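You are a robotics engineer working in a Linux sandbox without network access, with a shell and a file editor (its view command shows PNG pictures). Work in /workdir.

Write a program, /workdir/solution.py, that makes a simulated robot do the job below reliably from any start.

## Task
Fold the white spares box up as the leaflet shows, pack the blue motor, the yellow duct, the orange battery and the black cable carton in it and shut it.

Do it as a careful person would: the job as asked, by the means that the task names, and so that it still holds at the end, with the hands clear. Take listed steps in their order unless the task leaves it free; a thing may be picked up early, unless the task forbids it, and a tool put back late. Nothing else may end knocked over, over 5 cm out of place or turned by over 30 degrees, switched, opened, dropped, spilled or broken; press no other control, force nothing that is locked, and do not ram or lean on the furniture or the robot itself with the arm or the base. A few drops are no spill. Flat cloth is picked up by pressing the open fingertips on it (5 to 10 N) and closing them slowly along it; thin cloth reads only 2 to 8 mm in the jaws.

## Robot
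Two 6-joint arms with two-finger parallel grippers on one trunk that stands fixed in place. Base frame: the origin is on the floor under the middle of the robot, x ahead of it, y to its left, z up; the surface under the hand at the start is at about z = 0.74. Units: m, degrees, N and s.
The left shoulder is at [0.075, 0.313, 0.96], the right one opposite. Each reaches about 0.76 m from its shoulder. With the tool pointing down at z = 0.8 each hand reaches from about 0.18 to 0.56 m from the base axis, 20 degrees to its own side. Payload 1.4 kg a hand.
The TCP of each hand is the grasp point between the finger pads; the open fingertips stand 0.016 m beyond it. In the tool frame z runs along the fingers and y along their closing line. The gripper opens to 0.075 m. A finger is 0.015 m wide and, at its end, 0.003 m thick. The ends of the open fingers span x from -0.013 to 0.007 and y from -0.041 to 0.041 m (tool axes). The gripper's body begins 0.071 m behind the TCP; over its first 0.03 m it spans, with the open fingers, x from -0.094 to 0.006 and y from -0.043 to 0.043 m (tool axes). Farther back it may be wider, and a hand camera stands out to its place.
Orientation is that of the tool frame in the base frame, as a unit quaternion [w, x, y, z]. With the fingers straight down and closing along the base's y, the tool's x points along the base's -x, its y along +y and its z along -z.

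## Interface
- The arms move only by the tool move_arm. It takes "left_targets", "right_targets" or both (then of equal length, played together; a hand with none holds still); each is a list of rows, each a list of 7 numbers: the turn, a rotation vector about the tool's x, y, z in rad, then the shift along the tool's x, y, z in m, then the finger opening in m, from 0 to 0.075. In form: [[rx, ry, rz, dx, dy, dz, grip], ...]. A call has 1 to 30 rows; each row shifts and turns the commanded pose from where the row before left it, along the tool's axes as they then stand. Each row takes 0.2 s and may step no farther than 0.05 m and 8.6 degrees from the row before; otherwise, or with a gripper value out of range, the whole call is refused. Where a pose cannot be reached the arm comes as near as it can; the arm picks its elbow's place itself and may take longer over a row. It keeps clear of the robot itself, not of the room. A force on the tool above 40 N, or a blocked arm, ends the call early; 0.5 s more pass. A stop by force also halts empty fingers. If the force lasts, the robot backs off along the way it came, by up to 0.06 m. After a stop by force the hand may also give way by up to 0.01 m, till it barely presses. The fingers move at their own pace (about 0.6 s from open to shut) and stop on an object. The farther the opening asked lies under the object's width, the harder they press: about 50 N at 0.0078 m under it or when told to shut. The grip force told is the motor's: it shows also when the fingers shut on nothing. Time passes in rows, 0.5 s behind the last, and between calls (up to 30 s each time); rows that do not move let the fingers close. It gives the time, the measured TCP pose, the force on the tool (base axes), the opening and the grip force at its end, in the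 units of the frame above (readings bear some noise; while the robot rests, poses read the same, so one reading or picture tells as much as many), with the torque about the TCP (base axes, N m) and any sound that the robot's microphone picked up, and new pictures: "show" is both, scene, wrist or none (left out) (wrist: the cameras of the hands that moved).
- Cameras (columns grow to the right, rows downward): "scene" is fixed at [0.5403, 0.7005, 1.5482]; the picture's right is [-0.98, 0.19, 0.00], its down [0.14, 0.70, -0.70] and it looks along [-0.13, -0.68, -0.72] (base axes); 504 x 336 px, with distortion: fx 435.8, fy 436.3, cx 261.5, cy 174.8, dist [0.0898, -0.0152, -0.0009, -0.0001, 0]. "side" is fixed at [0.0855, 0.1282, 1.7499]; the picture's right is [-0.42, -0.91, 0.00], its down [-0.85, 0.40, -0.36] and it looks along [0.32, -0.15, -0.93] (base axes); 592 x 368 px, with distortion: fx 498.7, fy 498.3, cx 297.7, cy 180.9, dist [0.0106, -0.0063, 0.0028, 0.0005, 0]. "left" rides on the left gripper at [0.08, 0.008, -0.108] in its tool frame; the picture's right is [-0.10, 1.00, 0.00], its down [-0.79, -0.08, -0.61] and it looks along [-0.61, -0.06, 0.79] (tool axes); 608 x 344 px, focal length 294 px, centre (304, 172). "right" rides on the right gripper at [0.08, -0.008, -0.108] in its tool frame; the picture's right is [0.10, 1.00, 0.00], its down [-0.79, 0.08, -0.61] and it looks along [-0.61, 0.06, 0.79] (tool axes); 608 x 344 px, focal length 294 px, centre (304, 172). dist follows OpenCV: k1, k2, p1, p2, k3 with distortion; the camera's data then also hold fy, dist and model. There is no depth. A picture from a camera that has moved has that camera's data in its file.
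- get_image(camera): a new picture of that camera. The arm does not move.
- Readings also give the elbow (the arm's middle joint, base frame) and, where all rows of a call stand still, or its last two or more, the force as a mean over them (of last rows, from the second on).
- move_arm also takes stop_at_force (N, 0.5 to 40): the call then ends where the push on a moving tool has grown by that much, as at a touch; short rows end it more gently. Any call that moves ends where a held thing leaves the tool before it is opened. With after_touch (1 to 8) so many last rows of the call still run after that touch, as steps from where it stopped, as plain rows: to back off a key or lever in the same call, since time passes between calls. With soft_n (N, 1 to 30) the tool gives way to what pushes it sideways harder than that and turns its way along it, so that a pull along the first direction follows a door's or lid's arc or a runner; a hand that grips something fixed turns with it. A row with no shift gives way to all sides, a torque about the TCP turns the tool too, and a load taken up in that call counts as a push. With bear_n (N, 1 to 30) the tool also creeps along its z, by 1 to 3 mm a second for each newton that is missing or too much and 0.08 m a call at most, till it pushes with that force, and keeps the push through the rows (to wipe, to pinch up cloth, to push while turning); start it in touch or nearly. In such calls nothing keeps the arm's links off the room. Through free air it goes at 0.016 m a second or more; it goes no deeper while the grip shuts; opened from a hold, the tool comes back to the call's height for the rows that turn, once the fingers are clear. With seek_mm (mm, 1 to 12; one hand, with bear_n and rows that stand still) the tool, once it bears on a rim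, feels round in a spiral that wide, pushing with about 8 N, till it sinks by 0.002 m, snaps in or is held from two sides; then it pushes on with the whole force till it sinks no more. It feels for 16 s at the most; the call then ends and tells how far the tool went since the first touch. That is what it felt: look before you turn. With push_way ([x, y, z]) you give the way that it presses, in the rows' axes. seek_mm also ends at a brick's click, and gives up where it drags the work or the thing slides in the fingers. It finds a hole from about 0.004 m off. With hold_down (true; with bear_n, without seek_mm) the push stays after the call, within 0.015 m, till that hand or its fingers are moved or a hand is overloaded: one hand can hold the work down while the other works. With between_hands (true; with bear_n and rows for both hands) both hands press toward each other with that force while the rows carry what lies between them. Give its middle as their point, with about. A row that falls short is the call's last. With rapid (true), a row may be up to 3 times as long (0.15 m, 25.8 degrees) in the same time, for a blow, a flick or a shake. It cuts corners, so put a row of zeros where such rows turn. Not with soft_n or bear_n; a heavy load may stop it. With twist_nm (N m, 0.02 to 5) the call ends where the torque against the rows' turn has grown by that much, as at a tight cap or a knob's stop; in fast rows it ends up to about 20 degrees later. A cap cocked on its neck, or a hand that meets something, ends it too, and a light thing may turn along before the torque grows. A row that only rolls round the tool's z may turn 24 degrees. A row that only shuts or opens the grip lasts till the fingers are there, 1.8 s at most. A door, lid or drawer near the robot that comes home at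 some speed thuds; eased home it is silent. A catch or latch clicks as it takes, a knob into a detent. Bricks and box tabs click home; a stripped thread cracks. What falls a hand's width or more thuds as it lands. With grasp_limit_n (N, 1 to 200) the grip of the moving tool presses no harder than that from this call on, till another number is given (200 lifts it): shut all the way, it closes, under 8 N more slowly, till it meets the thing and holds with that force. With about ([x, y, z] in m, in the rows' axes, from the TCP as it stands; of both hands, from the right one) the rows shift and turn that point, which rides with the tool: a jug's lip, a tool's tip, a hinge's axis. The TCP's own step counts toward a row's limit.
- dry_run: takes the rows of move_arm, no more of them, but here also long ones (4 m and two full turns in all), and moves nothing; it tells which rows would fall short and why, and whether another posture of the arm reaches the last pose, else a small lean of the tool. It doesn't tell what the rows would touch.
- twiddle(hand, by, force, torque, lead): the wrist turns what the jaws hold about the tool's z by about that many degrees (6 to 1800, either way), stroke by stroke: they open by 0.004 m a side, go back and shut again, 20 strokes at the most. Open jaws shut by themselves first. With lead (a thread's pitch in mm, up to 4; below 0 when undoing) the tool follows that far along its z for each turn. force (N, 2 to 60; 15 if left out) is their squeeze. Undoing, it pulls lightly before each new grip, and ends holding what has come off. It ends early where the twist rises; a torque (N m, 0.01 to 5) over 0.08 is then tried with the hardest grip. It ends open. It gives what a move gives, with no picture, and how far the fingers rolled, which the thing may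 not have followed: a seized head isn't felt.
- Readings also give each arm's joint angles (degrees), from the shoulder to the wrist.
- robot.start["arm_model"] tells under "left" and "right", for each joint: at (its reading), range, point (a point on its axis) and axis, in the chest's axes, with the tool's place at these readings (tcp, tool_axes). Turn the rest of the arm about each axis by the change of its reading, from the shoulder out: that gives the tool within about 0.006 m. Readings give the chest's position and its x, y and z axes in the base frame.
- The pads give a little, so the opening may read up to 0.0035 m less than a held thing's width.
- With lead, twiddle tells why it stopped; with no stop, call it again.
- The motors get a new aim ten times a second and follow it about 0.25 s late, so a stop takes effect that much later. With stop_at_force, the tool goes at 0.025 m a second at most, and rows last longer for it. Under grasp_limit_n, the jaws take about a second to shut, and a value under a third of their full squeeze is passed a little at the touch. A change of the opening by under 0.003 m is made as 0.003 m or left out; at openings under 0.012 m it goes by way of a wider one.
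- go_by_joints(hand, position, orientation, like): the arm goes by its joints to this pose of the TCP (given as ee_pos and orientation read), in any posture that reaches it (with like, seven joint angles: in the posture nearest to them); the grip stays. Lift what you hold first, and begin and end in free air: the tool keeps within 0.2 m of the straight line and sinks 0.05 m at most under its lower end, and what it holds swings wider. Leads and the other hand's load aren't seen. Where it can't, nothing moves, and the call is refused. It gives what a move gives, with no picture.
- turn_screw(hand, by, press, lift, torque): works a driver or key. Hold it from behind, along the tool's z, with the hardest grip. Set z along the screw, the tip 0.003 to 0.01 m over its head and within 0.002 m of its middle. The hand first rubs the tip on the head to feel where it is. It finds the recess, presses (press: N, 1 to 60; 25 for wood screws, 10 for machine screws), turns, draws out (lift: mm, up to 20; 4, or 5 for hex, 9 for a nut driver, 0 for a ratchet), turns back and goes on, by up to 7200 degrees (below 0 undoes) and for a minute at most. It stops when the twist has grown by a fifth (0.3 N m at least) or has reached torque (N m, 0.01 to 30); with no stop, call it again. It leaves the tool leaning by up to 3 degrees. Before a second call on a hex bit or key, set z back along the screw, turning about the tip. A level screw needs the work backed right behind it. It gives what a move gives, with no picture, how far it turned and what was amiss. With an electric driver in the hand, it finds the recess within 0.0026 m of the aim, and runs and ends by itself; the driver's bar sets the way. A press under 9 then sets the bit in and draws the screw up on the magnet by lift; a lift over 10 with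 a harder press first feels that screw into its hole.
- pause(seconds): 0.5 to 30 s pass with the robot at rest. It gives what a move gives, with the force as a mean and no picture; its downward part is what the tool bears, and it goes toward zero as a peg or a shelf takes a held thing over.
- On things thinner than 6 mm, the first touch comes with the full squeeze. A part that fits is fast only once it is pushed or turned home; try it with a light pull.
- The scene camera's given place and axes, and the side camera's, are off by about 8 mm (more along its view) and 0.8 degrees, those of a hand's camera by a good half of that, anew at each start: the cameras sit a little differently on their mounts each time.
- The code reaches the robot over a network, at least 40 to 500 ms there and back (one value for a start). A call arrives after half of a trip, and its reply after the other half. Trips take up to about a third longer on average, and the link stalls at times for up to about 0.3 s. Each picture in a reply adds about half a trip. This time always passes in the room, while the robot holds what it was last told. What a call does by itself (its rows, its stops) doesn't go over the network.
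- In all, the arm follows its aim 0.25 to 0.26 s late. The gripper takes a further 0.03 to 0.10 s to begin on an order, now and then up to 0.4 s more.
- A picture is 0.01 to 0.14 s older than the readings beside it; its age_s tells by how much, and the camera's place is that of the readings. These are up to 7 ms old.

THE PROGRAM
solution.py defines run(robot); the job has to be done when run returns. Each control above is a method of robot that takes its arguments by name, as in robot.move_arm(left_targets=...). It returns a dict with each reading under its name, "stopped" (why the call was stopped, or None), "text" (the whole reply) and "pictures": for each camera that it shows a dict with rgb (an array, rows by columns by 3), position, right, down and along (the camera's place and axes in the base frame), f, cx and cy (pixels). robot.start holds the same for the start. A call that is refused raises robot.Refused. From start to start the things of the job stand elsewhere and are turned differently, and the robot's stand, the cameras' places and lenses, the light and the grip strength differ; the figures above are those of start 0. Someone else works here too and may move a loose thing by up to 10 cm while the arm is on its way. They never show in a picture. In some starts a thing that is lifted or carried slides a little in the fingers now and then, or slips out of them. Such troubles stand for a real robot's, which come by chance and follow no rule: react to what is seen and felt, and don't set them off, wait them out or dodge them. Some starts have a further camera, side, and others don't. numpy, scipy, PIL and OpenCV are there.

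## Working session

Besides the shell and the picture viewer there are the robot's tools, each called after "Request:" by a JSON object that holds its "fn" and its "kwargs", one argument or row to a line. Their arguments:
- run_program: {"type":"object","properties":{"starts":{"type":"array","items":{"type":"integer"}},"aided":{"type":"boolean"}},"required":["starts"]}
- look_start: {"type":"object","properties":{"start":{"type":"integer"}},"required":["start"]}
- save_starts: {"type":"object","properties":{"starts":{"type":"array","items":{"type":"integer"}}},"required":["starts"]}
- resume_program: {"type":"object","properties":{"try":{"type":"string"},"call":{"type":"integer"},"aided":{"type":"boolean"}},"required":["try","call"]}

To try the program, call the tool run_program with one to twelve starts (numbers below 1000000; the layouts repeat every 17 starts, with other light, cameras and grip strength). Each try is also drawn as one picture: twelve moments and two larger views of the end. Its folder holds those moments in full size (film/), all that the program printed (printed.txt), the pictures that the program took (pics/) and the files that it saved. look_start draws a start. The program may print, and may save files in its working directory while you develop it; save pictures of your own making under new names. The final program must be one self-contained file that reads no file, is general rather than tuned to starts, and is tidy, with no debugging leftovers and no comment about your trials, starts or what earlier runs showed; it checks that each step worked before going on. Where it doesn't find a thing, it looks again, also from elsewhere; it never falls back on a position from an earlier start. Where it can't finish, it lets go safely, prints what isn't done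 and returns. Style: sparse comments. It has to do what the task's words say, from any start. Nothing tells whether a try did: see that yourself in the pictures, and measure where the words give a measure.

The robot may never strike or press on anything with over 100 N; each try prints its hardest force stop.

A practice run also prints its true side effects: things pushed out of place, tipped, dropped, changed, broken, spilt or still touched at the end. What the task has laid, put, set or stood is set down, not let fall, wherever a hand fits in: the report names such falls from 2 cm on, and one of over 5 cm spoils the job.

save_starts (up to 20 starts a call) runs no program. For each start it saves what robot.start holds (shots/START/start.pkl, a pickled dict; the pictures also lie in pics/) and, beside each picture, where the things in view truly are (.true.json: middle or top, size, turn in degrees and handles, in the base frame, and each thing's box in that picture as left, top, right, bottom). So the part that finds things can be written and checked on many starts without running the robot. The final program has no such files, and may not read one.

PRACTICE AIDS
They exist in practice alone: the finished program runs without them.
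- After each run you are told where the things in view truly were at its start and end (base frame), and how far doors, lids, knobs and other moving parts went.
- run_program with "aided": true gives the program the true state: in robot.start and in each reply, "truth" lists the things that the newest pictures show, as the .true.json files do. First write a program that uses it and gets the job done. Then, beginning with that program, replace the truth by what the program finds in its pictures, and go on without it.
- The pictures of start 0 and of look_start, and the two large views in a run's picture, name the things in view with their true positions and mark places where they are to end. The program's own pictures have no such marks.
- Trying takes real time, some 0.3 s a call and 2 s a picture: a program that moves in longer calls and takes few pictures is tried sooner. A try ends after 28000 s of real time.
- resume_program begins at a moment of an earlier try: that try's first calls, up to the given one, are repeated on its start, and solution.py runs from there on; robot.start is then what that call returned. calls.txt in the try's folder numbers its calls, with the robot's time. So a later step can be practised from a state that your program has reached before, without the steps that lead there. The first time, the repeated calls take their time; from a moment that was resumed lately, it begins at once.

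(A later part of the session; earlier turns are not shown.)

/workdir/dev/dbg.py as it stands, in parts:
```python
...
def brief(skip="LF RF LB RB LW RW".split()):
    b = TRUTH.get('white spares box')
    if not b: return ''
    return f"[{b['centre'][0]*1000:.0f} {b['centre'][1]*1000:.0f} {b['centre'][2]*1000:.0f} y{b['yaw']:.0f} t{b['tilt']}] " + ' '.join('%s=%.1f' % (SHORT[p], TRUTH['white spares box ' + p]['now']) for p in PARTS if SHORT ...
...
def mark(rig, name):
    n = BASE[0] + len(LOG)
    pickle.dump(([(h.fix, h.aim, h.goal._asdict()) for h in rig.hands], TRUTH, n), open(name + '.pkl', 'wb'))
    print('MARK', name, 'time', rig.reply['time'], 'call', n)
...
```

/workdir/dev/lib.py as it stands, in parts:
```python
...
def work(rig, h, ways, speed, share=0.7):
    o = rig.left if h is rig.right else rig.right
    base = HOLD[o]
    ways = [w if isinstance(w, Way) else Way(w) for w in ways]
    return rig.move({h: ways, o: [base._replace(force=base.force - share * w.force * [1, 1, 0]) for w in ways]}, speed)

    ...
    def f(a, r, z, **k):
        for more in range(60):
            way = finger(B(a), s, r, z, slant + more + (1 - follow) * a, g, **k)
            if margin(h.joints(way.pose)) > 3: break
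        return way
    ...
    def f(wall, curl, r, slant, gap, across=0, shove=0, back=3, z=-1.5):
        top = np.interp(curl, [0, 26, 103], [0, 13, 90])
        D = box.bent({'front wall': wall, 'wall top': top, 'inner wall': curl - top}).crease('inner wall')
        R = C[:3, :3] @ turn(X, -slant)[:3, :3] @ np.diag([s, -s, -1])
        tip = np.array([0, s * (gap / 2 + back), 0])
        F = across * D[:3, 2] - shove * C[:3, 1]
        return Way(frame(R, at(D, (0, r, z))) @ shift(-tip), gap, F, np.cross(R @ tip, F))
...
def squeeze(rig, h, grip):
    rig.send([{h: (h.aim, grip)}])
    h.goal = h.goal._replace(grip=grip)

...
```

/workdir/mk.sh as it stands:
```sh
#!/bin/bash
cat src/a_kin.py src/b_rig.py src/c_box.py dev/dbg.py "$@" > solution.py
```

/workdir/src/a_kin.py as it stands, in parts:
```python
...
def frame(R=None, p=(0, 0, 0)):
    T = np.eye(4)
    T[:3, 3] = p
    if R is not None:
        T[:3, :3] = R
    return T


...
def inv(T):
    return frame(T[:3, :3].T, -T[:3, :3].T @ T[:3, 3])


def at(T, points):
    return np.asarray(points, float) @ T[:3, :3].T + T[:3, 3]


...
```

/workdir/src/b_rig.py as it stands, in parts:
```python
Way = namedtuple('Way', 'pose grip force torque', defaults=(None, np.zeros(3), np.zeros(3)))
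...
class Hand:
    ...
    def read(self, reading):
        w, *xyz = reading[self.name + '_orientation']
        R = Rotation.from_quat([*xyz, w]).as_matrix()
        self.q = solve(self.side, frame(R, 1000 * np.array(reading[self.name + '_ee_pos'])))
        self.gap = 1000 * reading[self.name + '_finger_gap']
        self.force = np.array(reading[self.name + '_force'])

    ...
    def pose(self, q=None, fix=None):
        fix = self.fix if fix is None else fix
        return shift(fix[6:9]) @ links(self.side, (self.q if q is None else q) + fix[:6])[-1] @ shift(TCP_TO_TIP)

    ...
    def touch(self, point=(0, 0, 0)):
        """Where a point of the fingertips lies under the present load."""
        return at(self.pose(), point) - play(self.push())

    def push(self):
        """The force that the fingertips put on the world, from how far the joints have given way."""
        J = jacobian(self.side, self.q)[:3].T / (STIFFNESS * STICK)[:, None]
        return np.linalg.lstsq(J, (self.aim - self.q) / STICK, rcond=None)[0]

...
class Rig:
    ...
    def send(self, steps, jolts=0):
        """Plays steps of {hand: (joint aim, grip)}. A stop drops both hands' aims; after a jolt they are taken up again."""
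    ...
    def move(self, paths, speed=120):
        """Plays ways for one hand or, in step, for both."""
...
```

```bash
cd /workdir && cat dev/dbg.py dev/clear.py dev/lib.py dev/e4.py
```

```text
import pickle, os, sys
np.set_printoptions(precision=1, suppress=True, linewidth=200)
PARTS = ['left side', 'right side', 'left front ear', 'right front ear', 'left back ear', 'right back ear', 'front wall', 'wall top', 'inner wall', 'back wall', 'lid', 'left lid wing', 'right lid wing', 'lid flap']
SHORT = dict(zip(PARTS, 'LS RS LF RF LB RB FW WT IW BW LID LW RW FL'.split()))
MINE = {p: p.replace('lid wing', 'wing').replace('lid flap', 'flap') for p in PARTS}
STRICT = [True]; LOG = []; TRUTH = {}
def note(reply):
    for t in reply.get('truth') or []: TRUTH[t['name']] = t
def debug(rig):
    r = rig.reply; note(r)
    for line in r['text'].splitlines():
        if any(w in line for w in ('sound', 'heard', 'reach', 'clear', 'click', 'thud')): print('  !', line[:200])
    if r['stopped']: print("  ! stopped", r["stopped"][:60], r["stopped"][130:330])
    LOG.append({h.name: (h.q, h.aim.copy(), h.force, h.gap) for h in rig.hands} | {'truth': r.get('truth')})
def angles():
    return {MINE[p]: TRUTH['white spares box ' + p]['now'] for p in PARTS if 'white spares box ' + p in TRUTH}
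def true_box():
    b = TRUTH['white spares box']
    return Box(shift(b['centre'][0] * 1000, b['centre'][1] * 1000, TABLE) @ turn(Z, b['yaw']), angles())
def brief(skip="LF RF LB RB LW RW".split()):
    b = TRUTH.get('white spares box')
    if not b: return ''
    return f"[{b['centre'][0]*1000:.0f} {b['centre'][1]*1000:.0f} {b['centre'][2]*1000:.0f} y{b['yaw']:.0f} t{b['tilt']}] " + ' '.join('%s=%.1f' % (SHORT[p], TRUTH['white spares box ' + p]['now']) for p in PARTS if SHORT[p] not in skip and abs(TRUTH.get('white spares box ' + p, {'now': 0})['now']) > 0.7)
def run(robot):
    note(robot.start)
    try:
        main(robot)
    finally:
        pickle.dump(LOG, open('log.pkl', 'wb'))
def harness(robot):
    rig = Rig(robot); L, R = rig.left, rig.right
    L.fix[:9] = [-0.6, -0.1, 0.3, -1.8, 0, 0.8, -7.9, -3.6, 3.1]
    R.fix[:9] = [0.6, 0.4, 0, -4.1, 1, 0.4, -15.2, -3.3, 3.0]
    for h in rig.hands: h.rest()
    return rig, L, R
BASE = [0]
def mark(rig, name):
    n = BASE[0] + len(LOG)
    pickle.dump(([(h.fix, h.aim, h.goal._asdict()) for h in rig.hands], TRUTH, n), open(name + '.pkl', 'wb'))
    print('MARK', name, 'time', rig.reply['time'], 'call', n)
def restore(rig, path, base=0):
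    hands, truth, *n = pickle.load(open('/workdir/runs/' + path + '.pkl', 'rb'))
    BASE[0] = n[0] if n else base
    TRUTH.update(truth); note(rig.robot.start)
    for h, (fix, aim, goal) in zip(rig.hands, hands): h.fix, h.aim, h.goal, h.grip = fix, aim, Way(**goal), goal['grip']
FAKE = False
def pretend(**a):
    if FAKE:
        for p in PARTS:
            if SHORT[p] in a: TRUTH['white spares box ' + p] = dict(now=a[SHORT[p]])
        if 'pose' in a:
            T = a['pose']; TRUTH['white spares box'] = dict(centre=T[:3, 3] / 1000, yaw=heading(T[:3, 0]), tilt=0)
SECT = np.array([(16, -9, 6, 3), (0, -24, 6, 6.5), (-30, -52, 6, 20), (-45, -80, 6, 29), (-60, -80, 6, 29)], float)
_H = {}
def hull(gap):
    gap = round(gap)
    if gap in _H: return _H[gap]
    P = []
    for z in np.arange(16, -61, -3.):
        x0, x1, t = (np.interp(-z, -SECT[:, 0], SECT[:, k]) for k in (1, 2, 3))
        for x in np.linspace(x0, x1, int((x1 - x0) / 4) + 2):
            for s in (1, -1):
                ys = np.linspace(0, t, int(t / 4) + 2) if x in (x0, x1) else (0, t)
                P += [(x, s * (gap / 2 + y), z) for y in ys]
    for z in (-60, -74, -88):
        P += [(x, y, z) for x in np.linspace(-94, 6, 18) for y in np.linspace(-48, 48, 17) if z == -60 or abs(y) == 48 or x in (-94, 6)]
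    for z in np.arange(-90, -200, -10):
        P += [(-44 + 30 * cos(a), 30 * sin(a), z) for a in range(0, 360, 20)]
    P += [(83 + a, b, -115 + c) for a in (-14, 0, 14) for b in (-20, 0, 20) for c in (-14, 0, 14)] + [(x, 0, -105) for x in range(6, 80, 8)]
    _H[gap] = np.array(P, float) - TCP_TO_TIP
    return _H[gap]
def panel_dist(box, name, pts):
    p = at(inv(box.sheet(name)), pts); o = np.array(PANELS[name].outline, float)
    o = cv2.convexHull(o.astype(np.float32))[:, 0].astype(float)
    e = np.roll(o, -1, 0) - o; n = np.c_[e[:, 1], -e[:, 0]] / np.linalg.norm(e, axis=1)[:, None]
    d = (p[:, :2] @ n.T - (o * n).sum(1)).max(1); dz = np.abs(p[:, 2] - 1.5) - 1.5
    return np.where((d < 0) & (dz < 0), np.maximum(d, dz), np.hypot(np.maximum(d, 0), np.maximum(dz, 0)))
def clear(box, pose, gap, within=8, skip=()):
    pts = at(pose, hull(gap)); out = {}
    for name in PANELS:
        if name in skip: continue
        d = panel_dist(box, name, pts); k = d.argmin()
        if d[k] < within: out[name] = (float(round(d[k], 1)), int(-hull(gap)[k, 2]))
    if pts[:, 2].min() < TABLE + 1: out['table'] = (float(round(pts[:, 2].min() - TABLE, 1)), int(-hull(gap)[pts[:, 2].argmin(), 2]))
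    return out
def apart(A, ga, B, gb):
    from scipy.spatial import cKDTree
    return round(cKDTree(at(A, hull(ga))).query(at(B, hull(gb))[::3])[0].min())

def moment(name, angle):
    length = {'side': 112, 'ear': 36, 'wing': 96, 'flap': 183}.get(name.split()[-1], 200)
    return length * np.interp(angle, [0, 15, 90], [0, 1.1, 1.4])

def up(way, dz, grip=None):
    way = way if isinstance(way, Way) else Way(way)
    return Way(shift(0, 0, dz) @ way.pose, way.grip if grip is None else grip)

def travel(rig, ends, floor=65):
    paths = {}
    for h, end in ends.items():
        end = end if isinstance(end, Way) else Way(end)
        q0, q1 = h.joints(h.goal.pose), h.joints(end.pose)
        if margin(q1) < 0.2: raise Trouble(f'{h.name} cannot reach {end.pose[:3,3]} {q1}')
        t = np.linspace(0, 1, 7)[1:]
        for bump in range(0, 40, 3):
            poses = [h.pose(q0 + (q1 - q0) * u - bump * np.sin(np.pi * u) * np.eye(6)[1]) for u in t]
            if min(T[2, 3] for T in poses[:-1]) >= min(TABLE + floor, h.goal.pose[2, 3], end.pose[2, 3]) - 1: break
        g = h.goal.grip if end.grip is None else end.grip
        paths[h] = [Way(T, h.goal.grip + (g - h.goal.grip) * u) for T, u in zip(poses, t)]
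    rig.move(paths, 230)

HOLD = {}
def press(rig, h, T, f, grip=0, go=True):
    if go: travel(rig, {h: up(T, 70, grip)})
    rig.move({h: [up(T, 8, grip)]}, 160)
    rig.move({h: [T, Way(T, grip, -5 * Z)]}, 22); rig.move({h: [Way(T, grip, -f * Z)]}, 80)
    HOLD[h] = Way(T, grip, -f * Z)

def work(rig, h, ways, speed, share=0.7):
    o = rig.left if h is rig.right else rig.right
    base = HOLD[o]
    ways = [w if isinstance(w, Way) else Way(w) for w in ways]
    return rig.move({h: ways, o: [base._replace(force=base.force - share * w.force * [1, 1, 0]) for w in ways]}, speed)

def lift(rig, *hands, dz=70):
    rig.move({h: [Way(h.goal.pose), shift(0, 0, dz) @ h.goal.pose] for h in hands}, 200)

def finger(C, s, r, z, slant, gap, inward=0, across=0, down=0, base=None, which=1, along=0):
    """The outer finger's pad edge at a point of crease frame C; slant is taken from frame base."""
    R = (C if base is None else base)[:3, :3] @ turn(X, -slant)[:3, :3] @ np.diag([s, -s, -1])
    pad = np.array([0, -which * s * gap / 2, 0])
    F = C[:3, :3] @ [0, -inward, across] - down * Z
    return Way(frame(R, at(C, (along, r, z))) @ shift(-pad), gap, F, np.cross(R @ pad, F))

def prise(rig, h, C, s, reach, pivot, top, N, across, slant=10, g=30, follow=1.0, step=10):
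    """Lifts the edge at reach in frame C about a hinge at pivot."""
    B = lambda a: C @ turn(X, a, (0, pivot, 0))
    def f(a, r, z, **k):
        for more in range(60):
            way = finger(B(a), s, r, z, slant + more + (1 - follow) * a, g, **k)
            if margin(h.joints(way.pose)) > 3: break
        return way
    now = lambda: at(inv(C), h.touch((0, -s * h.gap / 2, 0)))
    rig.move({h: [f(0, reach + 8, 6)]}, 160); rig.settle(h, within=1.5)
    rig.move({h: [f(0, reach + 8, -1.5), f(0, reach + 7, -1.5, down=5)]}, 25)
    z0 = now()[2]
    work(rig, h, [f(0, reach, z0, inward=N + 1, down=2)], 20)
    print('edge', now(), round(z0, 1), h.push(), brief())
    for a in list(range(step, top, step)) + [top]:
        work(rig, h, [f(b, reach, z0, inward=N, across=across) for b in (a - step / 2, a)], 60)
        print('  lift', a, at(inv(B(a)) @ C, now()), h.push(), h.q, brief())
    work(rig, h, [f(b, reach, z0, inward=N * 0.7) for b in np.linspace(top, 5, 4)[1:]] + [f(3, reach + 12, z0)], 100)
    print('lifted', brief())
    return z0

def crack_side(rig, h, holder, sg, slant):
    box = true_box(); near = 'right side' if sg > 0 else 'left side'
    C = box.bent({near: 0}).crease(near); T = box.pose @ tool((-122 * sg, 0, 3), 90, 0, -15 * sg)
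    travel(rig, {h: up(finger(C, sg, 50, 0, slant, 30), 70), holder: up(T, 70, 0)})
    press(rig, holder, T, 20, go=False)
    prise(rig, h, C, sg, 41.5, -203, 35, 3.5, 0.5, slant)
    lift(rig, h, holder)

def fold_side(rig, h, holder, name, top=156):
    box = true_box().bent({name: 0}); sg = s = 1 if name[0] == 'r' else -1; g = 30
    C = box.crease(name); T = box.pose @ tool((-50 * sg, 0, 3), 90, 0, -25 * sg)
    f = lambda a, r, z, slant, **k: finger(C @ turn(X, a), s, r, z, slant, g, base=C, **k)
    travel(rig, {h: up(f(0, 52, 0, 32), 70), holder: up(T, 70, 0)})
    press(rig, holder, T, 24, go=False)
    rig.move({h: [f(0, 52, 7, 32)]}, 160); rig.settle(h, within=1.5)
    rig.move({h: [f(0, 51, 0, 32), f(0, 50, -1, 32, down=4), f(0, 33, -1, 32, inward=2, down=2)]}, 25); print('scoop', at(inv(C), h.touch((0, -s * h.gap / 2, 0))), brief())
    def arc(a, load=1):
        r = np.interp(a, [15, 45], [32, 27])
        return f(a, r, np.interp(a, [90, 150], [-1.5, -3]), np.interp(a, [45, 90], [32, 6]), across=load * (0.9 * moment(name, a) / np.interp(a, [50, 70], [41, r]) + np.interp(a, [130, 143, 156], [0, 7, 10])))
    for aa in ((15, 30, 45), (60,), (75,), (90,), (105,), (120,), (132,), (143,), (150,), (top,)):
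        work(rig, h, [arc(a) for a in aa], 60); p = at(inv(C @ turn(X, true_box().angles[name])), h.touch((0, -s * h.gap / 2, 0))); print(aa[-1], p, h.push(), round(true_box().angles[name],1))
    for k in range(2): rig.take(rig.robot.pause(seconds=1.5)); print(brief(()))
    work(rig, h, [arc(a, (a - 82) / 80) for a in (130, 110, 92, 82)] + [up(arc(74, 0), 50)], 100); print('side done', brief(()))
    lift(rig, holder)

def fold_ear(rig, h, name, to=152, hold=2):
    box = true_box(); a0 = box.angles[name]
    def way(a, g, z=0, m=0):
        C = box.bent({name: a}).crease(name); sg = np.sign(C[2, 0])
        R = C[:3, :3] @ np.array([[0, -1, 0], [0, 0, sg], [-sg, 0, 0]]).T
        return Way(frame(R, at(C, (sg * (2 + z), 30, 0))), g, 0 * Z, m * C[:3, 0])
    above = lambda a, z: frame(way(a, 0).pose[:3, :3], way(a0, 0, z).pose[:3, 3])
    start = next(a for a in np.arange(a0, 60, 2) if margin(h.joints(above(a, 55))) > 2)
    to = next(a for a in np.arange(to, 100, -2) if margin(h.joints(way(a, 0).pose)) > 2)
    g = 28 + 0.7 * (start - a0)
    over = lambda z: Way(above(start, z), g)
    travel(rig, {h: over(55)})
    rig.move({h: [over(25)]}, 200); rig.settle(h, within=1.5)
    rig.move({h: [over(0), way(start, 0), way(start, 0)]}, 80); print('ear gap', h.gap, start, to, brief())
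    rig.move({h: [way(a, 0, 0, moment(name, a)) for a in np.linspace(start, to, 8)[1:]]}, 100); print(h.push(), h.q, brief())
    rig.take(rig.robot.pause(seconds=hold))
    rig.move({h: [way(a, 0, 0, (a - 84) * 0.8) for a in np.linspace(to, 88, 4)[1:]] + [way(88, 25), way(88, 25, 55)]}, 100); print('ear done', brief())

SIZE = {'blue motor': (50, 50, 28), 'yellow duct': (52, 52, 26), 'orange battery': (68, 20, 20), 'black cable carton': (68, 28, 18)}
def item(name):
    t = TRUTH[name]
    return shift(t['centre'][0] * 1000, t['centre'][1] * 1000, TABLE) @ turn(Z, t['yaw'])
def carry(rig, h, name, yaw0, target, lean=0, lean2=None):
    w, ht = SIZE[name][1:]
    A = tool(item(name)[:3, 3] + [0, 0, 7], yaw0, lean)
    B = target @ tool((0, 0, 7), 0, lean)
    g = min(w + 30, 75)
    travel(rig, {h: up(A, 70, g)})
    rig.move({h: [up(A, 35)]}, 160); rig.settle(h, within=1.5)
    rig.move({h: [A, Way(A, w - 12), Way(A, w - 12)]}, 100); print(name, 'gap', h.gap)
    rig.move({h: [up(A, 80)]}, 160)
    travel(rig, {h: up(B, 80)}, 85)
    rig.move({h: [up(B, 50)]}, 160); rig.settle(h, within=1.5)
    rig.move({h: [up(B, 8)]}, 100); rig.move({h: [Way(B, None, -2 * Z), Way(B, w + 8)]}, 30)
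    lift(rig, h); print('placed', TRUTH[name]['centre'], TRUTH[name]['yaw'])

def drag(rig, h, spot, target, yaw, N=6):
    box = true_box(); grip = inv(box.pose) @ tool(at(box.pose, (*spot, 3)), yaw)
    A, B = box.pose @ grip, target @ grip
    press(rig, h, A, N, 60)
    way = unit(B[:3, 3] - A[:3, 3]); sense = np.sign(spin(B @ inv(A))[2])
    rig.move({h: [Way(blend(A, B, t), 60, -N * Z + 1.5 * way, sense * 150 * Z) for t in (0.05, 0.5, 1)]}, 120)
    for i in range(3):
        off = (B[:3, 3] - h.pose()[:3, 3]) * [1, 1, 0]; da = spin(B @ inv(h.pose()))[2]
        print('  off', off, round(da, 1), brief())
        if np.linalg.norm(off) < 4 and abs(da) < 1.5: break
        g = h.goal
        rig.move({h: [g._replace(force=g.force + 0.15 * off, torque=g.torque + 150 * da * Z)]}, 60)
    T = h.pose()
    rig.move({h: [Way(T, 60, -3 * Z), up(T, 70)]}, 160); print('dragged', brief())

def roll_on(rig, h, holder):
    box = true_box().bent({'front wall': 0, 'wall top': 0, 'inner wall': 0}); s = 1
    C = box.crease('front wall'); T = box.pose @ tool((-25, 15, 4.5), 0, 0, -35)
    def f(wall, curl, r, slant, gap, across=0, shove=0, back=3, z=-1.5):
        top = np.interp(curl, [0, 26, 103], [0, 13, 90])
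        D = box.bent({'front wall': wall, 'wall top': top, 'inner wall': curl - top}).crease('inner wall')
        R = C[:3, :3] @ turn(X, -slant)[:3, :3] @ np.diag([s, -s, -1])
        tip = np.array([0, s * (gap / 2 + back), 0])
        F = across * D[:3, 2] - shove * C[:3, 1]
        return Way(frame(R, at(D, (0, r, z))) @ shift(-tip), gap, F, np.cross(R @ tip, F))
    travel(rig, {h: up(f(0, 0, 54, 35, 0, z=6), 60), holder: up(T, 70, 0)})
    press(rig, holder, T, 24, go=False)
    rig.move({h: [f(0, 0, 54, 35, 0, z=12)]}, 160); rig.settle(h, within=1.5)
    rig.move({h: [f(0, 0, 50, 35, 0, z=6), f(0, 0, 30, 35, 0, 0, 1, z=6)]}, 50)
    print('scoop', at(inv(C), h.touch()), brief())
    keys = [(20, 5, 27, 35, 0, 1.5, 1.5), (40, 15, 27, 35, 0, 2.5, 1), (65, 15, 28, 32, 10, 2.8, 0.5), (85, 15, 30, 30, 30, 3), (92, 30, 30, 28, 44, 5), (90, 55, 30, 28, 44, 7),
            (90, 80, 30, 25, 42, 7.5, 1, 1.5), (90, 105, 30, 12, 38, 7, 5, 0), (90, 130, 30, 0, 31, 6, 9, 0), (90, 137, 31, 0, 31, 7, 8, 0)]
    for k in keys:
        work(rig, h, [f(*k)], 60); print(k[:2], at(inv(box.pose), h.touch()), round(h.gap, 1), h.push(), brief(('LB','RB','LW','RW')))
    for g in (22, 14, 0):
        squeeze(rig, h, g); print(g, at(inv(box.pose), h.touch()), round(h.gap, 1), h.push(), brief(('LB','RB','LW','RW')))
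    mark(rig, 'squeezed')
    T = h.pose()
    squeeze(rig, h, 24)
    rig.move({h: [Way(T), up(T, 40)]}, 120)
    lift(rig, holder); print('rolled', brief())

def squeeze(rig, h, grip):
    rig.send([{h: (h.aim, grip)}])
    h.goal = h.goal._replace(grip=grip)

def front_grip(box, yaw=0):
    return box.pose @ tool((0, -55.8, 20), yaw)

def raise_lid(rig, h, holder):
    box = true_box().bent({'back wall': 0, 'lid': 0, 'flap': 0}); C = box.crease('back wall'); s = -1
    A = front_grip(box)
    def f(a, r, slant, across=0, inward=0, z=-1.5):
        D = C @ turn(X, a)
        R = C[:3, :3] @ turn(X, -slant)[:3, :3] @ np.diag([s, -s, -1])
        F = across * D[:3, 2] - inward * D[:3, 1]
        return Way(frame(R, at(D, (0, r, z))) @ shift(0, -3 * s, 0), 0, F)
    travel(rig, {h: up(f(0, 200, 40), 60)})
    pinch(rig, holder, A)
    rig.move({holder: [up(A, 28)]}, 100); print('lifted', brief(), TRUTH.get('white spares box lid flap'))
    rig.move({h: [f(0, 200, 40, z=8)]}, 150); rig.settle(h, within=1.5)
    rig.move({h: [f(0, 172, 40, z=8), f(8, 172, 40, 0, 1)]}, 60); print('under', at(inv(C), h.touch()), brief())
    rig.move({holder: [up(A, 5)]}, 100); rig.move({holder: [Way(A, 0, -10 * Z)]}, 30); HOLD[holder] = holder.goal
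    for a in (20, 40, 60, 80, 98):
        work(rig, h, [f(b, 170, 40, 1.5, np.interp(b, [20, 60], [1, 0])) for b in (a - 10, a)], 120, 0); print(a, at(inv(C @ turn(X, a)), h.touch()), h.push(), brief())
    rig.move({h: [f(b, 172, 40) for b in (80, 60, 40)] + [f(38, 215, 40)]}, 160); print('raised', brief())

def aside(rig, *hands):
    travel(rig, {h: tool((330, 260 * h.side, 870), -20 * h.side, 10) for h in hands})

def wall_grip(box, name, s, lean, along=0, r=20):
    C = box.crease(name)
    return frame(C[:3, :3] @ np.array([[s, 0, 0], [0, 0, -1], [0, s, 0]]), at(C, (along, r, 0))) @ turn(Y, -lean)

def pinch(rig, h, A):
    travel(rig, {h: up(A, 50, 30)})
    rig.move({h: [up(A, 28)]}, 200); rig.settle(h, within=1.5)
    rig.move({h: [A, Way(A, 0), Way(A, 0)]}, 100); print('gap', h.gap)

def swing(rig, target):
    for stroke in range(3):
        box = true_box(); options = []; ts = np.linspace(0, 1, 11)
        moves = [blend(box.pose, target, t) @ inv(box.pose) for t in ts]
        for h in rig.hands:
            for name in ('left side', 'right side'):
                for s in (1, -1):
                    for lean in (0, 15, 30, 40):
                        A = wall_grip(box, name, s, lean)
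                        room = np.minimum.accumulate([min(margin(h.joints(shift(0, 0, z) @ M @ A)) for z in (0, 50)) for M in moves])
                        n = (room > 4).sum()
                        options.append((n, room[n - 1] - 0.1 * lean, len(options), h, A, name, s, lean))
        n, score, _, h, A, *rest = max(options); print(n, score, h.name, rest)
        B = moves[n - 1] @ A
        aside(rig, *[o for o in rig.hands if o is not h])
        pinch(rig, h, A)
        rig.move({h: [M @ A for M in moves[1:n]]}, 120); rig.settle(h, within=1.5)
        rig.move({h: [Way(B, 25), up(B, 50, 25)]}, 160); pretend(pose=moves[n - 1] @ box.pose); print('swung', brief())
        if n == len(ts): break

def tilt_crack(rig, h, holder, name, top=45):
    box = true_box().bent({name: 0}); C = box.crease(name); sg = np.sign(PANELS[name].out[1])
    T = box.pose @ tool((-20, sg * 86, 4.5), 0, 0, -35 * sg)
    moves = [C @ turn(X, -a) @ inv(C) for a in np.linspace(0, top, 6)]
    options = []
    for side in ('left side', 'right side'):
        for s in (1, -1):
            for lean in (-15, 0, 15, 30, 40):
                A = wall_grip(box, side, s, lean)
                A = shift(-15 * sg * box.pose[:3, 1]) @ A
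                room = min(margin(h.joints(P)) for P in [shift(0, 0, 50) @ A] + [M @ A for M in moves])
                options.append((min(room, 20) + 0.2 * lean, len(options), A, side, s, lean, room))
    _, _, A, *rest = max(options); print(rest)
    if FAKE: print('apart', apart(T, 0, moves[-1] @ A, 0), clear(Box(moves[-1] @ box.pose, box.bent({name: top}).angles), T, 0))
    travel(rig, {holder: up(T, 70, 0)})
    pinch(rig, h, A)
    press(rig, holder, T, 20, go=False)
    axis = C[:3, 0]
    rig.move({h: [Way(M @ A, 0, 0 * Z, -250 * axis) for M in moves[1:]]}, 100); print(h.push(), brief())
    rig.move({h: [moves[-2] @ A, moves[-3] @ A]}, 120)
    rig.move({holder: [Way(T), shift(0, 0, 60) @ T @ shift(0, 0, -40)]}, 200)
    rig.move({h: [M @ A for M in moves[-4::-1]]}, 120); print('back', brief())
    rig.move({h: [Way(A, 25), up(A, 60, 25)]}, 160); print('cracked', brief())

def poke(h, p):
    return tool(p, -58 * h.side, 20)

def shove(rig, target, spots, N=5):
    box = true_box(); ts = np.linspace(0, 1, 7)
    path = {h: [at(blend(box.pose, target, t), (*spots[h], 4)) for t in ts] for h in rig.hands}
    travel(rig, {h: up(poke(h, path[h][0]), 70, 0) for h in rig.hands})
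    rig.move({h: [up(poke(h, path[h][0]), 8)] for h in rig.hands}, 160)
    rig.move({h: [poke(h, path[h][0]), Way(poke(h, path[h][0]), 0, -N * Z)] for h in rig.hands}, 25)
    grip = {h: at(inv(box.pose), h.touch()) for h in rig.hands}
    path = {h: [at(blend(box.pose, target, t), (*grip[h][:2], 4)) for t in ts] for h in rig.hands}
    for k in (0, 2, 4):
        rig.move({h: [Way(poke(h, b), 0, -N * Z + 0.45 * N * unit(b - a)) for a, b in zip(path[h][k:k + 2], path[h][k + 1:])] for h in rig.hands}, 100)
        print('  slid', *[at(inv(true_box().pose), h.touch()) - grip[h] for h in rig.hands], *[h.push() for h in rig.hands], brief())
    rig.move({h: [Way(poke(h, h.touch()), 0, -3 * Z), up(poke(h, h.touch()), 70)] for h in rig.hands}, 160); print('shoved', brief())
def main(robot):
    rig,L,R=harness(robot); restore(rig,'035_start13/e2')
    roll_on(rig,R,L)
    mark(rig,'f')
    if not FAKE and angles()['inner wall']<75: return
    raise_lid(rig,L,R)
    mark(rig,'g')
```

Request:
{"fn": "resume_program", "kwargs": {
  "try": "035_start13",
  "call": 190,
  "aided": true
}}

```text
start 13: the program ran to its end; ended at 379 s after 28 calls; force stops 0; side effects: none; picture: runs/036_start13/film.png
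truly, at the start (base frame, m): white spares box middle [0.365, 0.034, 0.741], turned -98.0 degrees; blue motor middle [0.445, 0.357, 0.754], turned -2.0 degrees; white spares box inside top [0.367, 0.034, 0.743], turned -98.0 degrees; yellow duct middle [0.388, 0.245, 0.753], turned -75.0 degrees; orange battery middle [0.396, -0.182, 0.75], turned -99.0 degrees; black cable carton middle [0.605, -0.148, 0.749], turned 174.0 degrees; white spares box right side middle [0.347, -0.087, 0.741], turned to 0.0 degrees (shut 90.0, open 0.0); white spares box right front ear middle [0.267, -0.075, 0.741], turned to -0.0 degrees (shut 90.0, open 0.0); white spares box left front ear middle [0.302, 0.166, 0.741], turned to -0.0 degrees (shut 90.0, open 0.0); white spares box left side middle [0.383, 0.155, 0.741], turned to 0.0 degrees (shut 90.0, open 0.0); white spares box right back ear middle [0.426, -0.098, 0.741], turned to 0.0 degrees (shut 90.0, open 0.0); white spares box front wall middle [0.286, 0.045, 0.741], turned to -0.0 degrees (shut 90.0, open 0.0); white spares box left back ear middle [0.461, 0.143, 0.741], turned to 0.0 degrees (shut 90.0, open 0.0); white spares box wall top middle [0.263, 0.049, 0.741], turned to -0.0 degrees (shut 90.0, open 0.0); white spares box inner wall middle [0.239, 0.052, 0.741], turned to -0.0 degrees (shut 90.0, open 0.0); white spares box back wall middle [0.444, 0.022, 0.741], turned to -0.0 degrees (shut 90.0, open 0.0)
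truly, at the end (base frame, m): white spares box middle [0.372, -0.012, 0.741], turned -1.0 degrees; blue motor middle [0.445, 0.357, 0.754], turned -2.0 degrees; white spares box inside top [0.372, -0.011, 0.743], turned -1.0 degrees; yellow duct middle [0.321, 0.34, 0.753], turned -75.0 degrees; orange battery middle [0.328, -0.254, 0.75], turned 179.0 degrees; black cable carton middle [0.605, -0.148, 0.749], turned 174.0 degrees; white spares box inner wall middle [0.37, -0.079, 0.794], turned to 29.6 degrees (shut 90.0, open 0.0); white spares box wall top middle [0.37, -0.095, 0.777], turned to 56.5 degrees (shut 90.0, open 0.0); white spares box front wall middle [0.37, -0.084, 0.758], turned to 52.2 degrees (shut 90.0, open 0.0); white spares box left back ear middle [0.295, 0.048, 0.762], turned to 83.9 degrees (shut 90.0, open 0.0); white spares box left front ear middle [0.295, -0.068, 0.762], turned to 87.0 degrees (shut 90.0, open 0.0); white spares box back wall middle [0.374, 0.067, 0.742], turned to 0.1 degrees (shut 90.0, open 0.0); white spares box right front ear middle [0.446, -0.071, 0.762], turned to 87.1 degrees (shut 90.0, open 0.0); white spares box left side middle [0.27, -0.01, 0.762], turned to 90.0 degrees (shut 90.0, open 0.0); white spares box right back ear middle [0.451, 0.044, 0.762], turned to 84.4 degrees (shut 90.0, open 0.0); white spares box right side middle [0.473, -0.015, 0.762], turned to 90.0 degrees (shut 90.0, open 0.0)
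truly, parts that move: white spares box right side turns from 90 (shut) to 0 (open) degrees: 0 at the start, 0 to 159.4 on the way, 90 at the end; white spares box right front ear turns from 90 (shut) to 0 (open) degrees: -0 at the start, -74.3 to 153.1 on the way, 87.1 at the end; white spares box left front ear turns from 90 (shut) to 0 (open) degrees: -0 at the start, -73.7 to 151.7 on the way, 87 at the end; white spares box left side turns from 90 (shut) to 0 (open) degrees: 0 at the start, 0 to 159.2 on the way, 90 at the end; white spares box right back ear turns from 90 (shut) to 0 (open) degrees: 0 at the start, -74.3 to 150.5 on the way, 84.4 at the end; white spares box front wall turns from 90 (shut) to 0 (open) degrees: -0 at the start, -0.1 to 90.7 on the way, 52.2 at the end; white spares box left back ear turns from 90 (shut) to 0 (open) degrees: 0 at the start, -73.7 to 149.1 on the way, 83.9 at the end; white spares box wall top turns from 90 (shut) to 0 (open) degrees: -0 at the start, -0 to 98.5 on the way, 56.5 at the end
scoop [ 4.1 79.   3.1] [373 -12 741 y-1 t0] LS=90.9 RS=88.9 FW=18.9 WT=0.9
(20, 5) [  -4.5 -125.2   28.1] 0.0 [-0.1  0.2  2. ] [373 -12 741 y-1 t0] LS=90.2 RS=88.9 LF=85.0 RF=85.4 FW=31.0 WT=3.0 IW=2.4
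(40, 15) [  -4.4 -105.6   52.6] 0.0 [-0.   0.3  2.5] [373 -12 741 y-1 t0] LS=89.3 RS=88.9 LF=86.1 RF=85.6 FW=47.8 WT=6.4 IW=5.3
(65, 15) [ -3.9 -87.1  66.7] 9.4 [-0.2  1.3  1.4] [373 -12 741 y-1 t0] LS=88.9 RS=88.9 LF=87.8 RF=87.6 FW=69.3 WT=6.5 IW=5.4
(85, 15) [ -3.4 -71.8  69.7] 29.6 [-0.2  2.5 -1.8] [373 -12 741 y-1 t0] LS=88.9 RS=88.9 LF=89.4 RF=89.4 FW=88.5 WT=6.3 IW=5.2
(92, 30) [ -3.5 -59.9  63.6] 44.0 [ 0.1  3.9 -4.7] [373 -12 741 y-1 t0] LS=88.9 RS=88.9 LF=90.2 RF=90.2 FW=90.7 WT=22.8 IW=12.8
(90, 55) [ -3.7 -47.8  52.2] 44.0 [ 0.2  2.4 -6. ] [373 -12 741 y-1 t0] LS=88.9 RS=88.3 LF=90.2 RF=90.2 FW=90.7 WT=47.0 IW=13.0
(90, 80) [ -3.6 -40.8  35.7] 41.3 [-0.3 -0.  -5.4] [373 -12 741 y-1 t0] LS=88.9 RS=88.5 LF=90.0 RF=90.0 FW=90.6 WT=77.7 IW=11.6
(90, 105) [ -3.8 -40.7  28.9] 38.5 [-0.3  1.9 -7.1] [373 -12 741 y-1 t0] LS=89.9 RS=89.9 LF=90.0 RF=90.0 FW=90.6 WT=96.1 IW=12.3
(90, 130) [ -4.3 -43.1  24.9] 31.2 [ 0.1  4.1 -5.7] [373 -12 741 y-1 t0] LS=90.0 RS=90.0 LF=90.0 RF=90.0 FW=90.6 WT=98.5 IW=29.2
  ! stopped stopped in row 1 (right hand): the held thing left the tool; 
(90, 137) [ -5.9 -44.4  23.6] 31.2 [ 0.4  2.4 -9.1] [372 -13 741 y-1 t0] LS=90.1 RS=90.1 LF=90.0 RF=90.0 FW=90.6 WT=98.2 IW=31.7
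22 [ -5.8 -48.7  23.1] 22.6 [ 0.3  2.9 -9.1] [372 -13 741 y-1 t0] LS=90.1 RS=90.1 LF=90.0 RF=90.0 FW=90.6 WT=98.1 IW=47.2
14 [ -5.6 -50.5  23.3] 17.9 [ 0.2  3.  -9.5] [372 -13 741 y-1 t0] LS=90.1 RS=90.1 LF=90.2 RF=90.2 FW=90.6 WT=96.7 IW=57.7
0 [ -5.7 -50.5  23.2] 17.6 [ 0.2  3.  -9.6] [372 -13 741 y-1 t0] LS=90.0 RS=90.1 LF=91.9 RF=91.9 FW=90.7 WT=95.0 IW=60.0
MARK squeezed time 371.0 call 214
  ! stopped stopped in row 3 (right hand): the held thing left the tool; 
rolled [372 -12 741 y-1 t0] LS=90.0 RS=90.0 FW=52.2 WT=56.5 IW=29.6
MARK f time 379.0 call 218
```

```bash
cd /workdir && python - <<'E'
import re
s=open('dev/lib.py').read()
old=s[s.index("            (90, 80, 30, 25, 42"):s.index("    mark(rig, 'squeezed')")]
new='''            (90, 80, 30, 25, 42, 7.5, 1, 1.5), (90, 105, 30, 12, 38, 7, 5, 0), (90, 125, 30, 0, 34, 6, 9, 0)]
    for k in keys:
        work(rig, h, [f(*k)], 60); print(k[:2], at(inv(box.pose), h.touch()), round(h.gap, 1), h.push(), brief(('LB','RB','LW','RW')))
    mark(rig, 'curled')
    R0 = h.goal.pose[:3, :3]
    for z, dn in ((17, 9), (11, 9), (6, 6)):
        rig.move({h: [Way(frame(R0, at(box.pose, (0, -60.7 + 17, z))), 34, -dn * Z)]}, 40); print(z, at(inv(box.pose), h.touch()), round(h.gap, 1), h.push(), brief(('LB','RB','LW','RW')))
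    for g in (28, 22, 16, 0):
        squeeze(rig, h, g); print(g, at(inv(box.pose), h.touch()), round(h.gap, 1), h.push(), brief(('LB','RB','LW','RW')))
'''
s=s.replace(old,new)
open('dev/lib.py','w').write(s)
E
./mk.sh dev/clear.py dev/lib.py dev/e4.py && python dev/fake.py | tail -5
```

```text
 fake ok, time 59
```

Request:
{"fn": "resume_program", "kwargs": {
  "try": "035_start13",
  "call": 190,
  "aided": true
}}

```text
start 13: the program crashed; ended at 366 s after 21 calls; force stops 0; side effects: kit box is still touched; kit box front is still touched; kit box inner is still touched; picture: runs/037_start13/film.png
truly, at the start (base frame, m): white spares box middle [0.365, 0.034, 0.741], turned -98.0 degrees; blue motor middle [0.445, 0.357, 0.754], turned -2.0 degrees; white spares box inside top [0.367, 0.034, 0.743], turned -98.0 degrees; yellow duct middle [0.388, 0.245, 0.753], turned -75.0 degrees; orange battery middle [0.396, -0.182, 0.75], turned -99.0 degrees; black cable carton middle [0.605, -0.148, 0.749], turned 174.0 degrees; white spares box right side middle [0.347, -0.087, 0.741], turned to 0.0 degrees (shut 90.0, open 0.0); white spares box right front ear middle [0.267, -0.075, 0.741], turned to -0.0 degrees (shut 90.0, open 0.0); white spares box left front ear middle [0.302, 0.166, 0.741], turned to -0.0 degrees (shut 90.0, open 0.0); white spares box left side middle [0.383, 0.155, 0.741], turned to 0.0 degrees (shut 90.0, open 0.0); white spares box right back ear middle [0.426, -0.098, 0.741], turned to 0.0 degrees (shut 90.0, open 0.0); white spares box front wall middle [0.286, 0.045, 0.741], turned to -0.0 degrees (shut 90.0, open 0.0); white spares box left back ear middle [0.461, 0.143, 0.741], turned to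 0.0 degrees (shut 90.0, open 0.0); white spares box wall top middle [0.263, 0.049, 0.741], turned to -0.0 degrees (shut 90.0, open 0.0); white spares box inner wall middle [0.239, 0.052, 0.741], turned to -0.0 degrees (shut 90.0, open 0.0); white spares box back wall middle [0.444, 0.022, 0.741], turned to -0.0 degrees (shut 90.0, open 0.0)
truly, at the end (base frame, m): white spares box middle [0.373, -0.013, 0.741], turned -1.0 degrees; blue motor middle [0.445, 0.357, 0.754], turned -2.0 degrees; white spares box inside top [0.373, -0.012, 0.743], turned -1.0 degrees; yellow duct middle [0.321, 0.34, 0.753], turned -75.0 degrees; orange battery middle [0.328, -0.254, 0.75], turned 179.0 degrees; black cable carton middle [0.605, -0.148, 0.749], turned 174.0 degrees; white spares box inner wall middle [0.372, -0.056, 0.765], turned to 53.2 degrees (shut 90.0, open 0.0); white spares box front wall middle [0.372, -0.073, 0.762], turned to 88.2 degrees (shut 90.0, open 0.0); white spares box wall top middle [0.372, -0.07, 0.782], turned to 96.7 degrees (shut 90.0, open 0.0); white spares box left back ear middle [0.296, 0.046, 0.762], turned to 83.8 degrees (shut 90.0, open 0.0); white spares box back wall middle [0.375, 0.066, 0.741], turned to 0.0 degrees (shut 90.0, open 0.0); white spares box left front ear middle [0.296, -0.068, 0.762], turned to 89.5 degrees (shut 90.0, open 0.0); white spares box left side middle [0.272, -0.011, 0.762], turned to 90.1 degrees (shut 90.0, open 0.0); white spares box right front ear middle [0.448, -0.071, 0.762], turned to 89.5 degrees (shut 90.0, open 0.0); white spares box right back ear middle [0.453, 0.043, 0.762], turned to 84.4 degrees (shut 90.0, open 0.0); white spares box right side middle [0.475, -0.015, 0.762], turned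 to 90.1 degrees (shut 90.0, open 0.0)
truly, parts that move: white spares box right side turns from 90 (shut) to 0 (open) degrees: 0 at the start, 0 to 90.1 on the way, 90.1 at the end; white spares box right front ear turns from 90 (shut) to 0 (open) degrees: -0 at the start, -0 to 90.6 on the way, 89.5 at the end; white spares box left front ear turns from 90 (shut) to 0 (open) degrees: -0 at the start, -0 to 90.6 on the way, 89.5 at the end; white spares box left side turns from 90 (shut) to 0 (open) degrees: 0 at the start, 0 to 90.9 on the way, 90.1 at the end; white spares box right back ear turns from 90 (shut) to 0 (open) degrees: 0 at the start, 0 to 84.5 on the way, 84.4 at the end; white spares box front wall turns from 90 (shut) to 0 (open) degrees: -0 at the start, -0 to 90.7 on the way, 88.2 at the end; white spares box left back ear turns from 90 (shut) to 0 (open) degrees: 0 at the start, 0 to 83.9 on the way, 83.8 at the end; white spares box wall top turns from 90 (shut) to 0 (open) degrees: -0 at the start, -0 to 98.5 on the way, 96.7 at the end
1.5] [373 -12 741 y-1 t0] LS=90.2 RS=88.9 LF=85.0 RF=85.4 FW=30.8 WT=2.8 IW=2.2
(40, 15) [  -3.3 -105.4   52.8] 0.0 [-0.3  0.2  2.7] [373 -12 741 y-1 t0] LS=89.3 RS=88.9 LF=86.1 RF=85.6 FW=48.0 WT=6.6 IW=5.4
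(65, 15) [ -3.2 -86.8  67. ] 9.4 [-0.1  1.4  1.7] [373 -12 741 y-1 t0] LS=88.9 RS=88.9 LF=87.9 RF=87.7 FW=70.0 WT=6.4 IW=5.3
(85, 15) [ -2.7 -71.2  70.3] 29.6 [-0.4  2.4 -1.7] [373 -12 741 y-1 t0] LS=88.9 RS=88.9 LF=89.5 RF=89.5 FW=89.1 WT=6.1 IW=5.0
(92, 30) [ -2.8 -61.7  64.8] 43.9 [-0.2  4.6 -6. ] [373 -12 741 y-1 t0] LS=88.9 RS=88.9 LF=90.6 RF=90.6 FW=90.7 WT=20.4 IW=12.9
(90, 55) [ -2.5 -48.5  53. ] 44.2 [ 0.1  2.9 -7. ] [373 -12 741 y-1 t0] LS=88.9 RS=88.3 LF=90.6 RF=90.6 FW=90.7 WT=45.7 IW=13.0
(90, 80) [ -2.8 -41.9  37.9] 41.5 [-0.2  1.  -7.2] [373 -12 741 y-1 t0] LS=88.9 RS=88.3 LF=90.0 RF=90.0 FW=90.6 WT=73.8 IW=12.2
(90, 105) [ -2.8 -41.1  29.5] 38.6 [-0.4  2.1 -7.7] [373 -12 741 y-1 t0] LS=89.8 RS=89.8 LF=90.0 RF=90.0 FW=90.6 WT=95.7 IW=12.2
(90, 125) [ -3.7 -42.1  25. ] 34.6 [ 0.1  4.3 -5.4] [373 -12 741 y-1 t0] LS=90.0 RS=90.0 LF=90.0 RF=90.0 FW=90.6 WT=98.5 IW=24.9
MARK curled time 360.8 call 207
17 [ -0.8 -44.    6.4] 34.4 [-0.5 -0.6 -7.6] [373 -12 741 y-1 t0] LS=90.1 RS=90.1 LF=90.0 RF=90.0 FW=90.6 WT=98.2 IW=42.4
11 [ -1.3 -43.4   2.8] 34.4 [-0.5 -0.5 -8.8] [373 -13 741 y-1 t0] LS=90.1 RS=90.1 LF=89.8 RF=89.8 FW=90.4 WT=97.7 IW=42.4
6 [ -1.5 -43.2   2.8] 34.4 [-0.4 -0.4 -7.5] [373 -13 741 y-1 t0] LS=90.1 RS=90.1 LF=89.7 RF=89.7 FW=90.2 WT=97.7 IW=42.4
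  ! stopped stopped in row 1 (right hand): the held thing left the tool; 
Traceback (most recent call last):
  File "solution.py", line 364, in run
    main(robot)
    ~~~~^^^^^^^
  File "solution.py", line 698, in main
    roll_on(rig,R,L)
    ~~~~~~~^^^^^^^^^
  File "solution.py", line 593, in roll_on
    squeeze(rig, h, g); print(g, at(inv(box.pose), h.touch()), round(h.gap, 1), h.push(), brief(('LB','RB','LW','RW')))
    ~~~~~~~^^^^^^^^^^^
  File "solution.py", line 601, in squeeze
    rig.send([{h: (h.aim, grip)}])
    ~~~~~~~~^^^^^^^^^^^^^^^^^^^^^^
  File "solution.py", line 246, in send
    raise Trouble(reply['stopped'] or 'the arm fell short')
<run_path>.Trouble: stopped in row 1 (right hand): the held thing left the tool; the commanded pose is now the measured one
```

```bash
cd /workdir && python - <<'E'
s=open('dev/lib.py').read()
s=s.replace("rig.send([{h: (h.aim, grip)}])","rig.send([{h: (h.aim, grip)}], jolts=3)")
s=s.replace("((17, 9), (11, 9), (6, 6))","((17, 5), (11, 4), (6, 3))")
open('dev/lib.py','w').write(s)
E
./mk.sh dev/clear.py dev/lib.py dev/e4.py && python dev/fake.py | tail -5
```

```text
 fake ok, time 59
```

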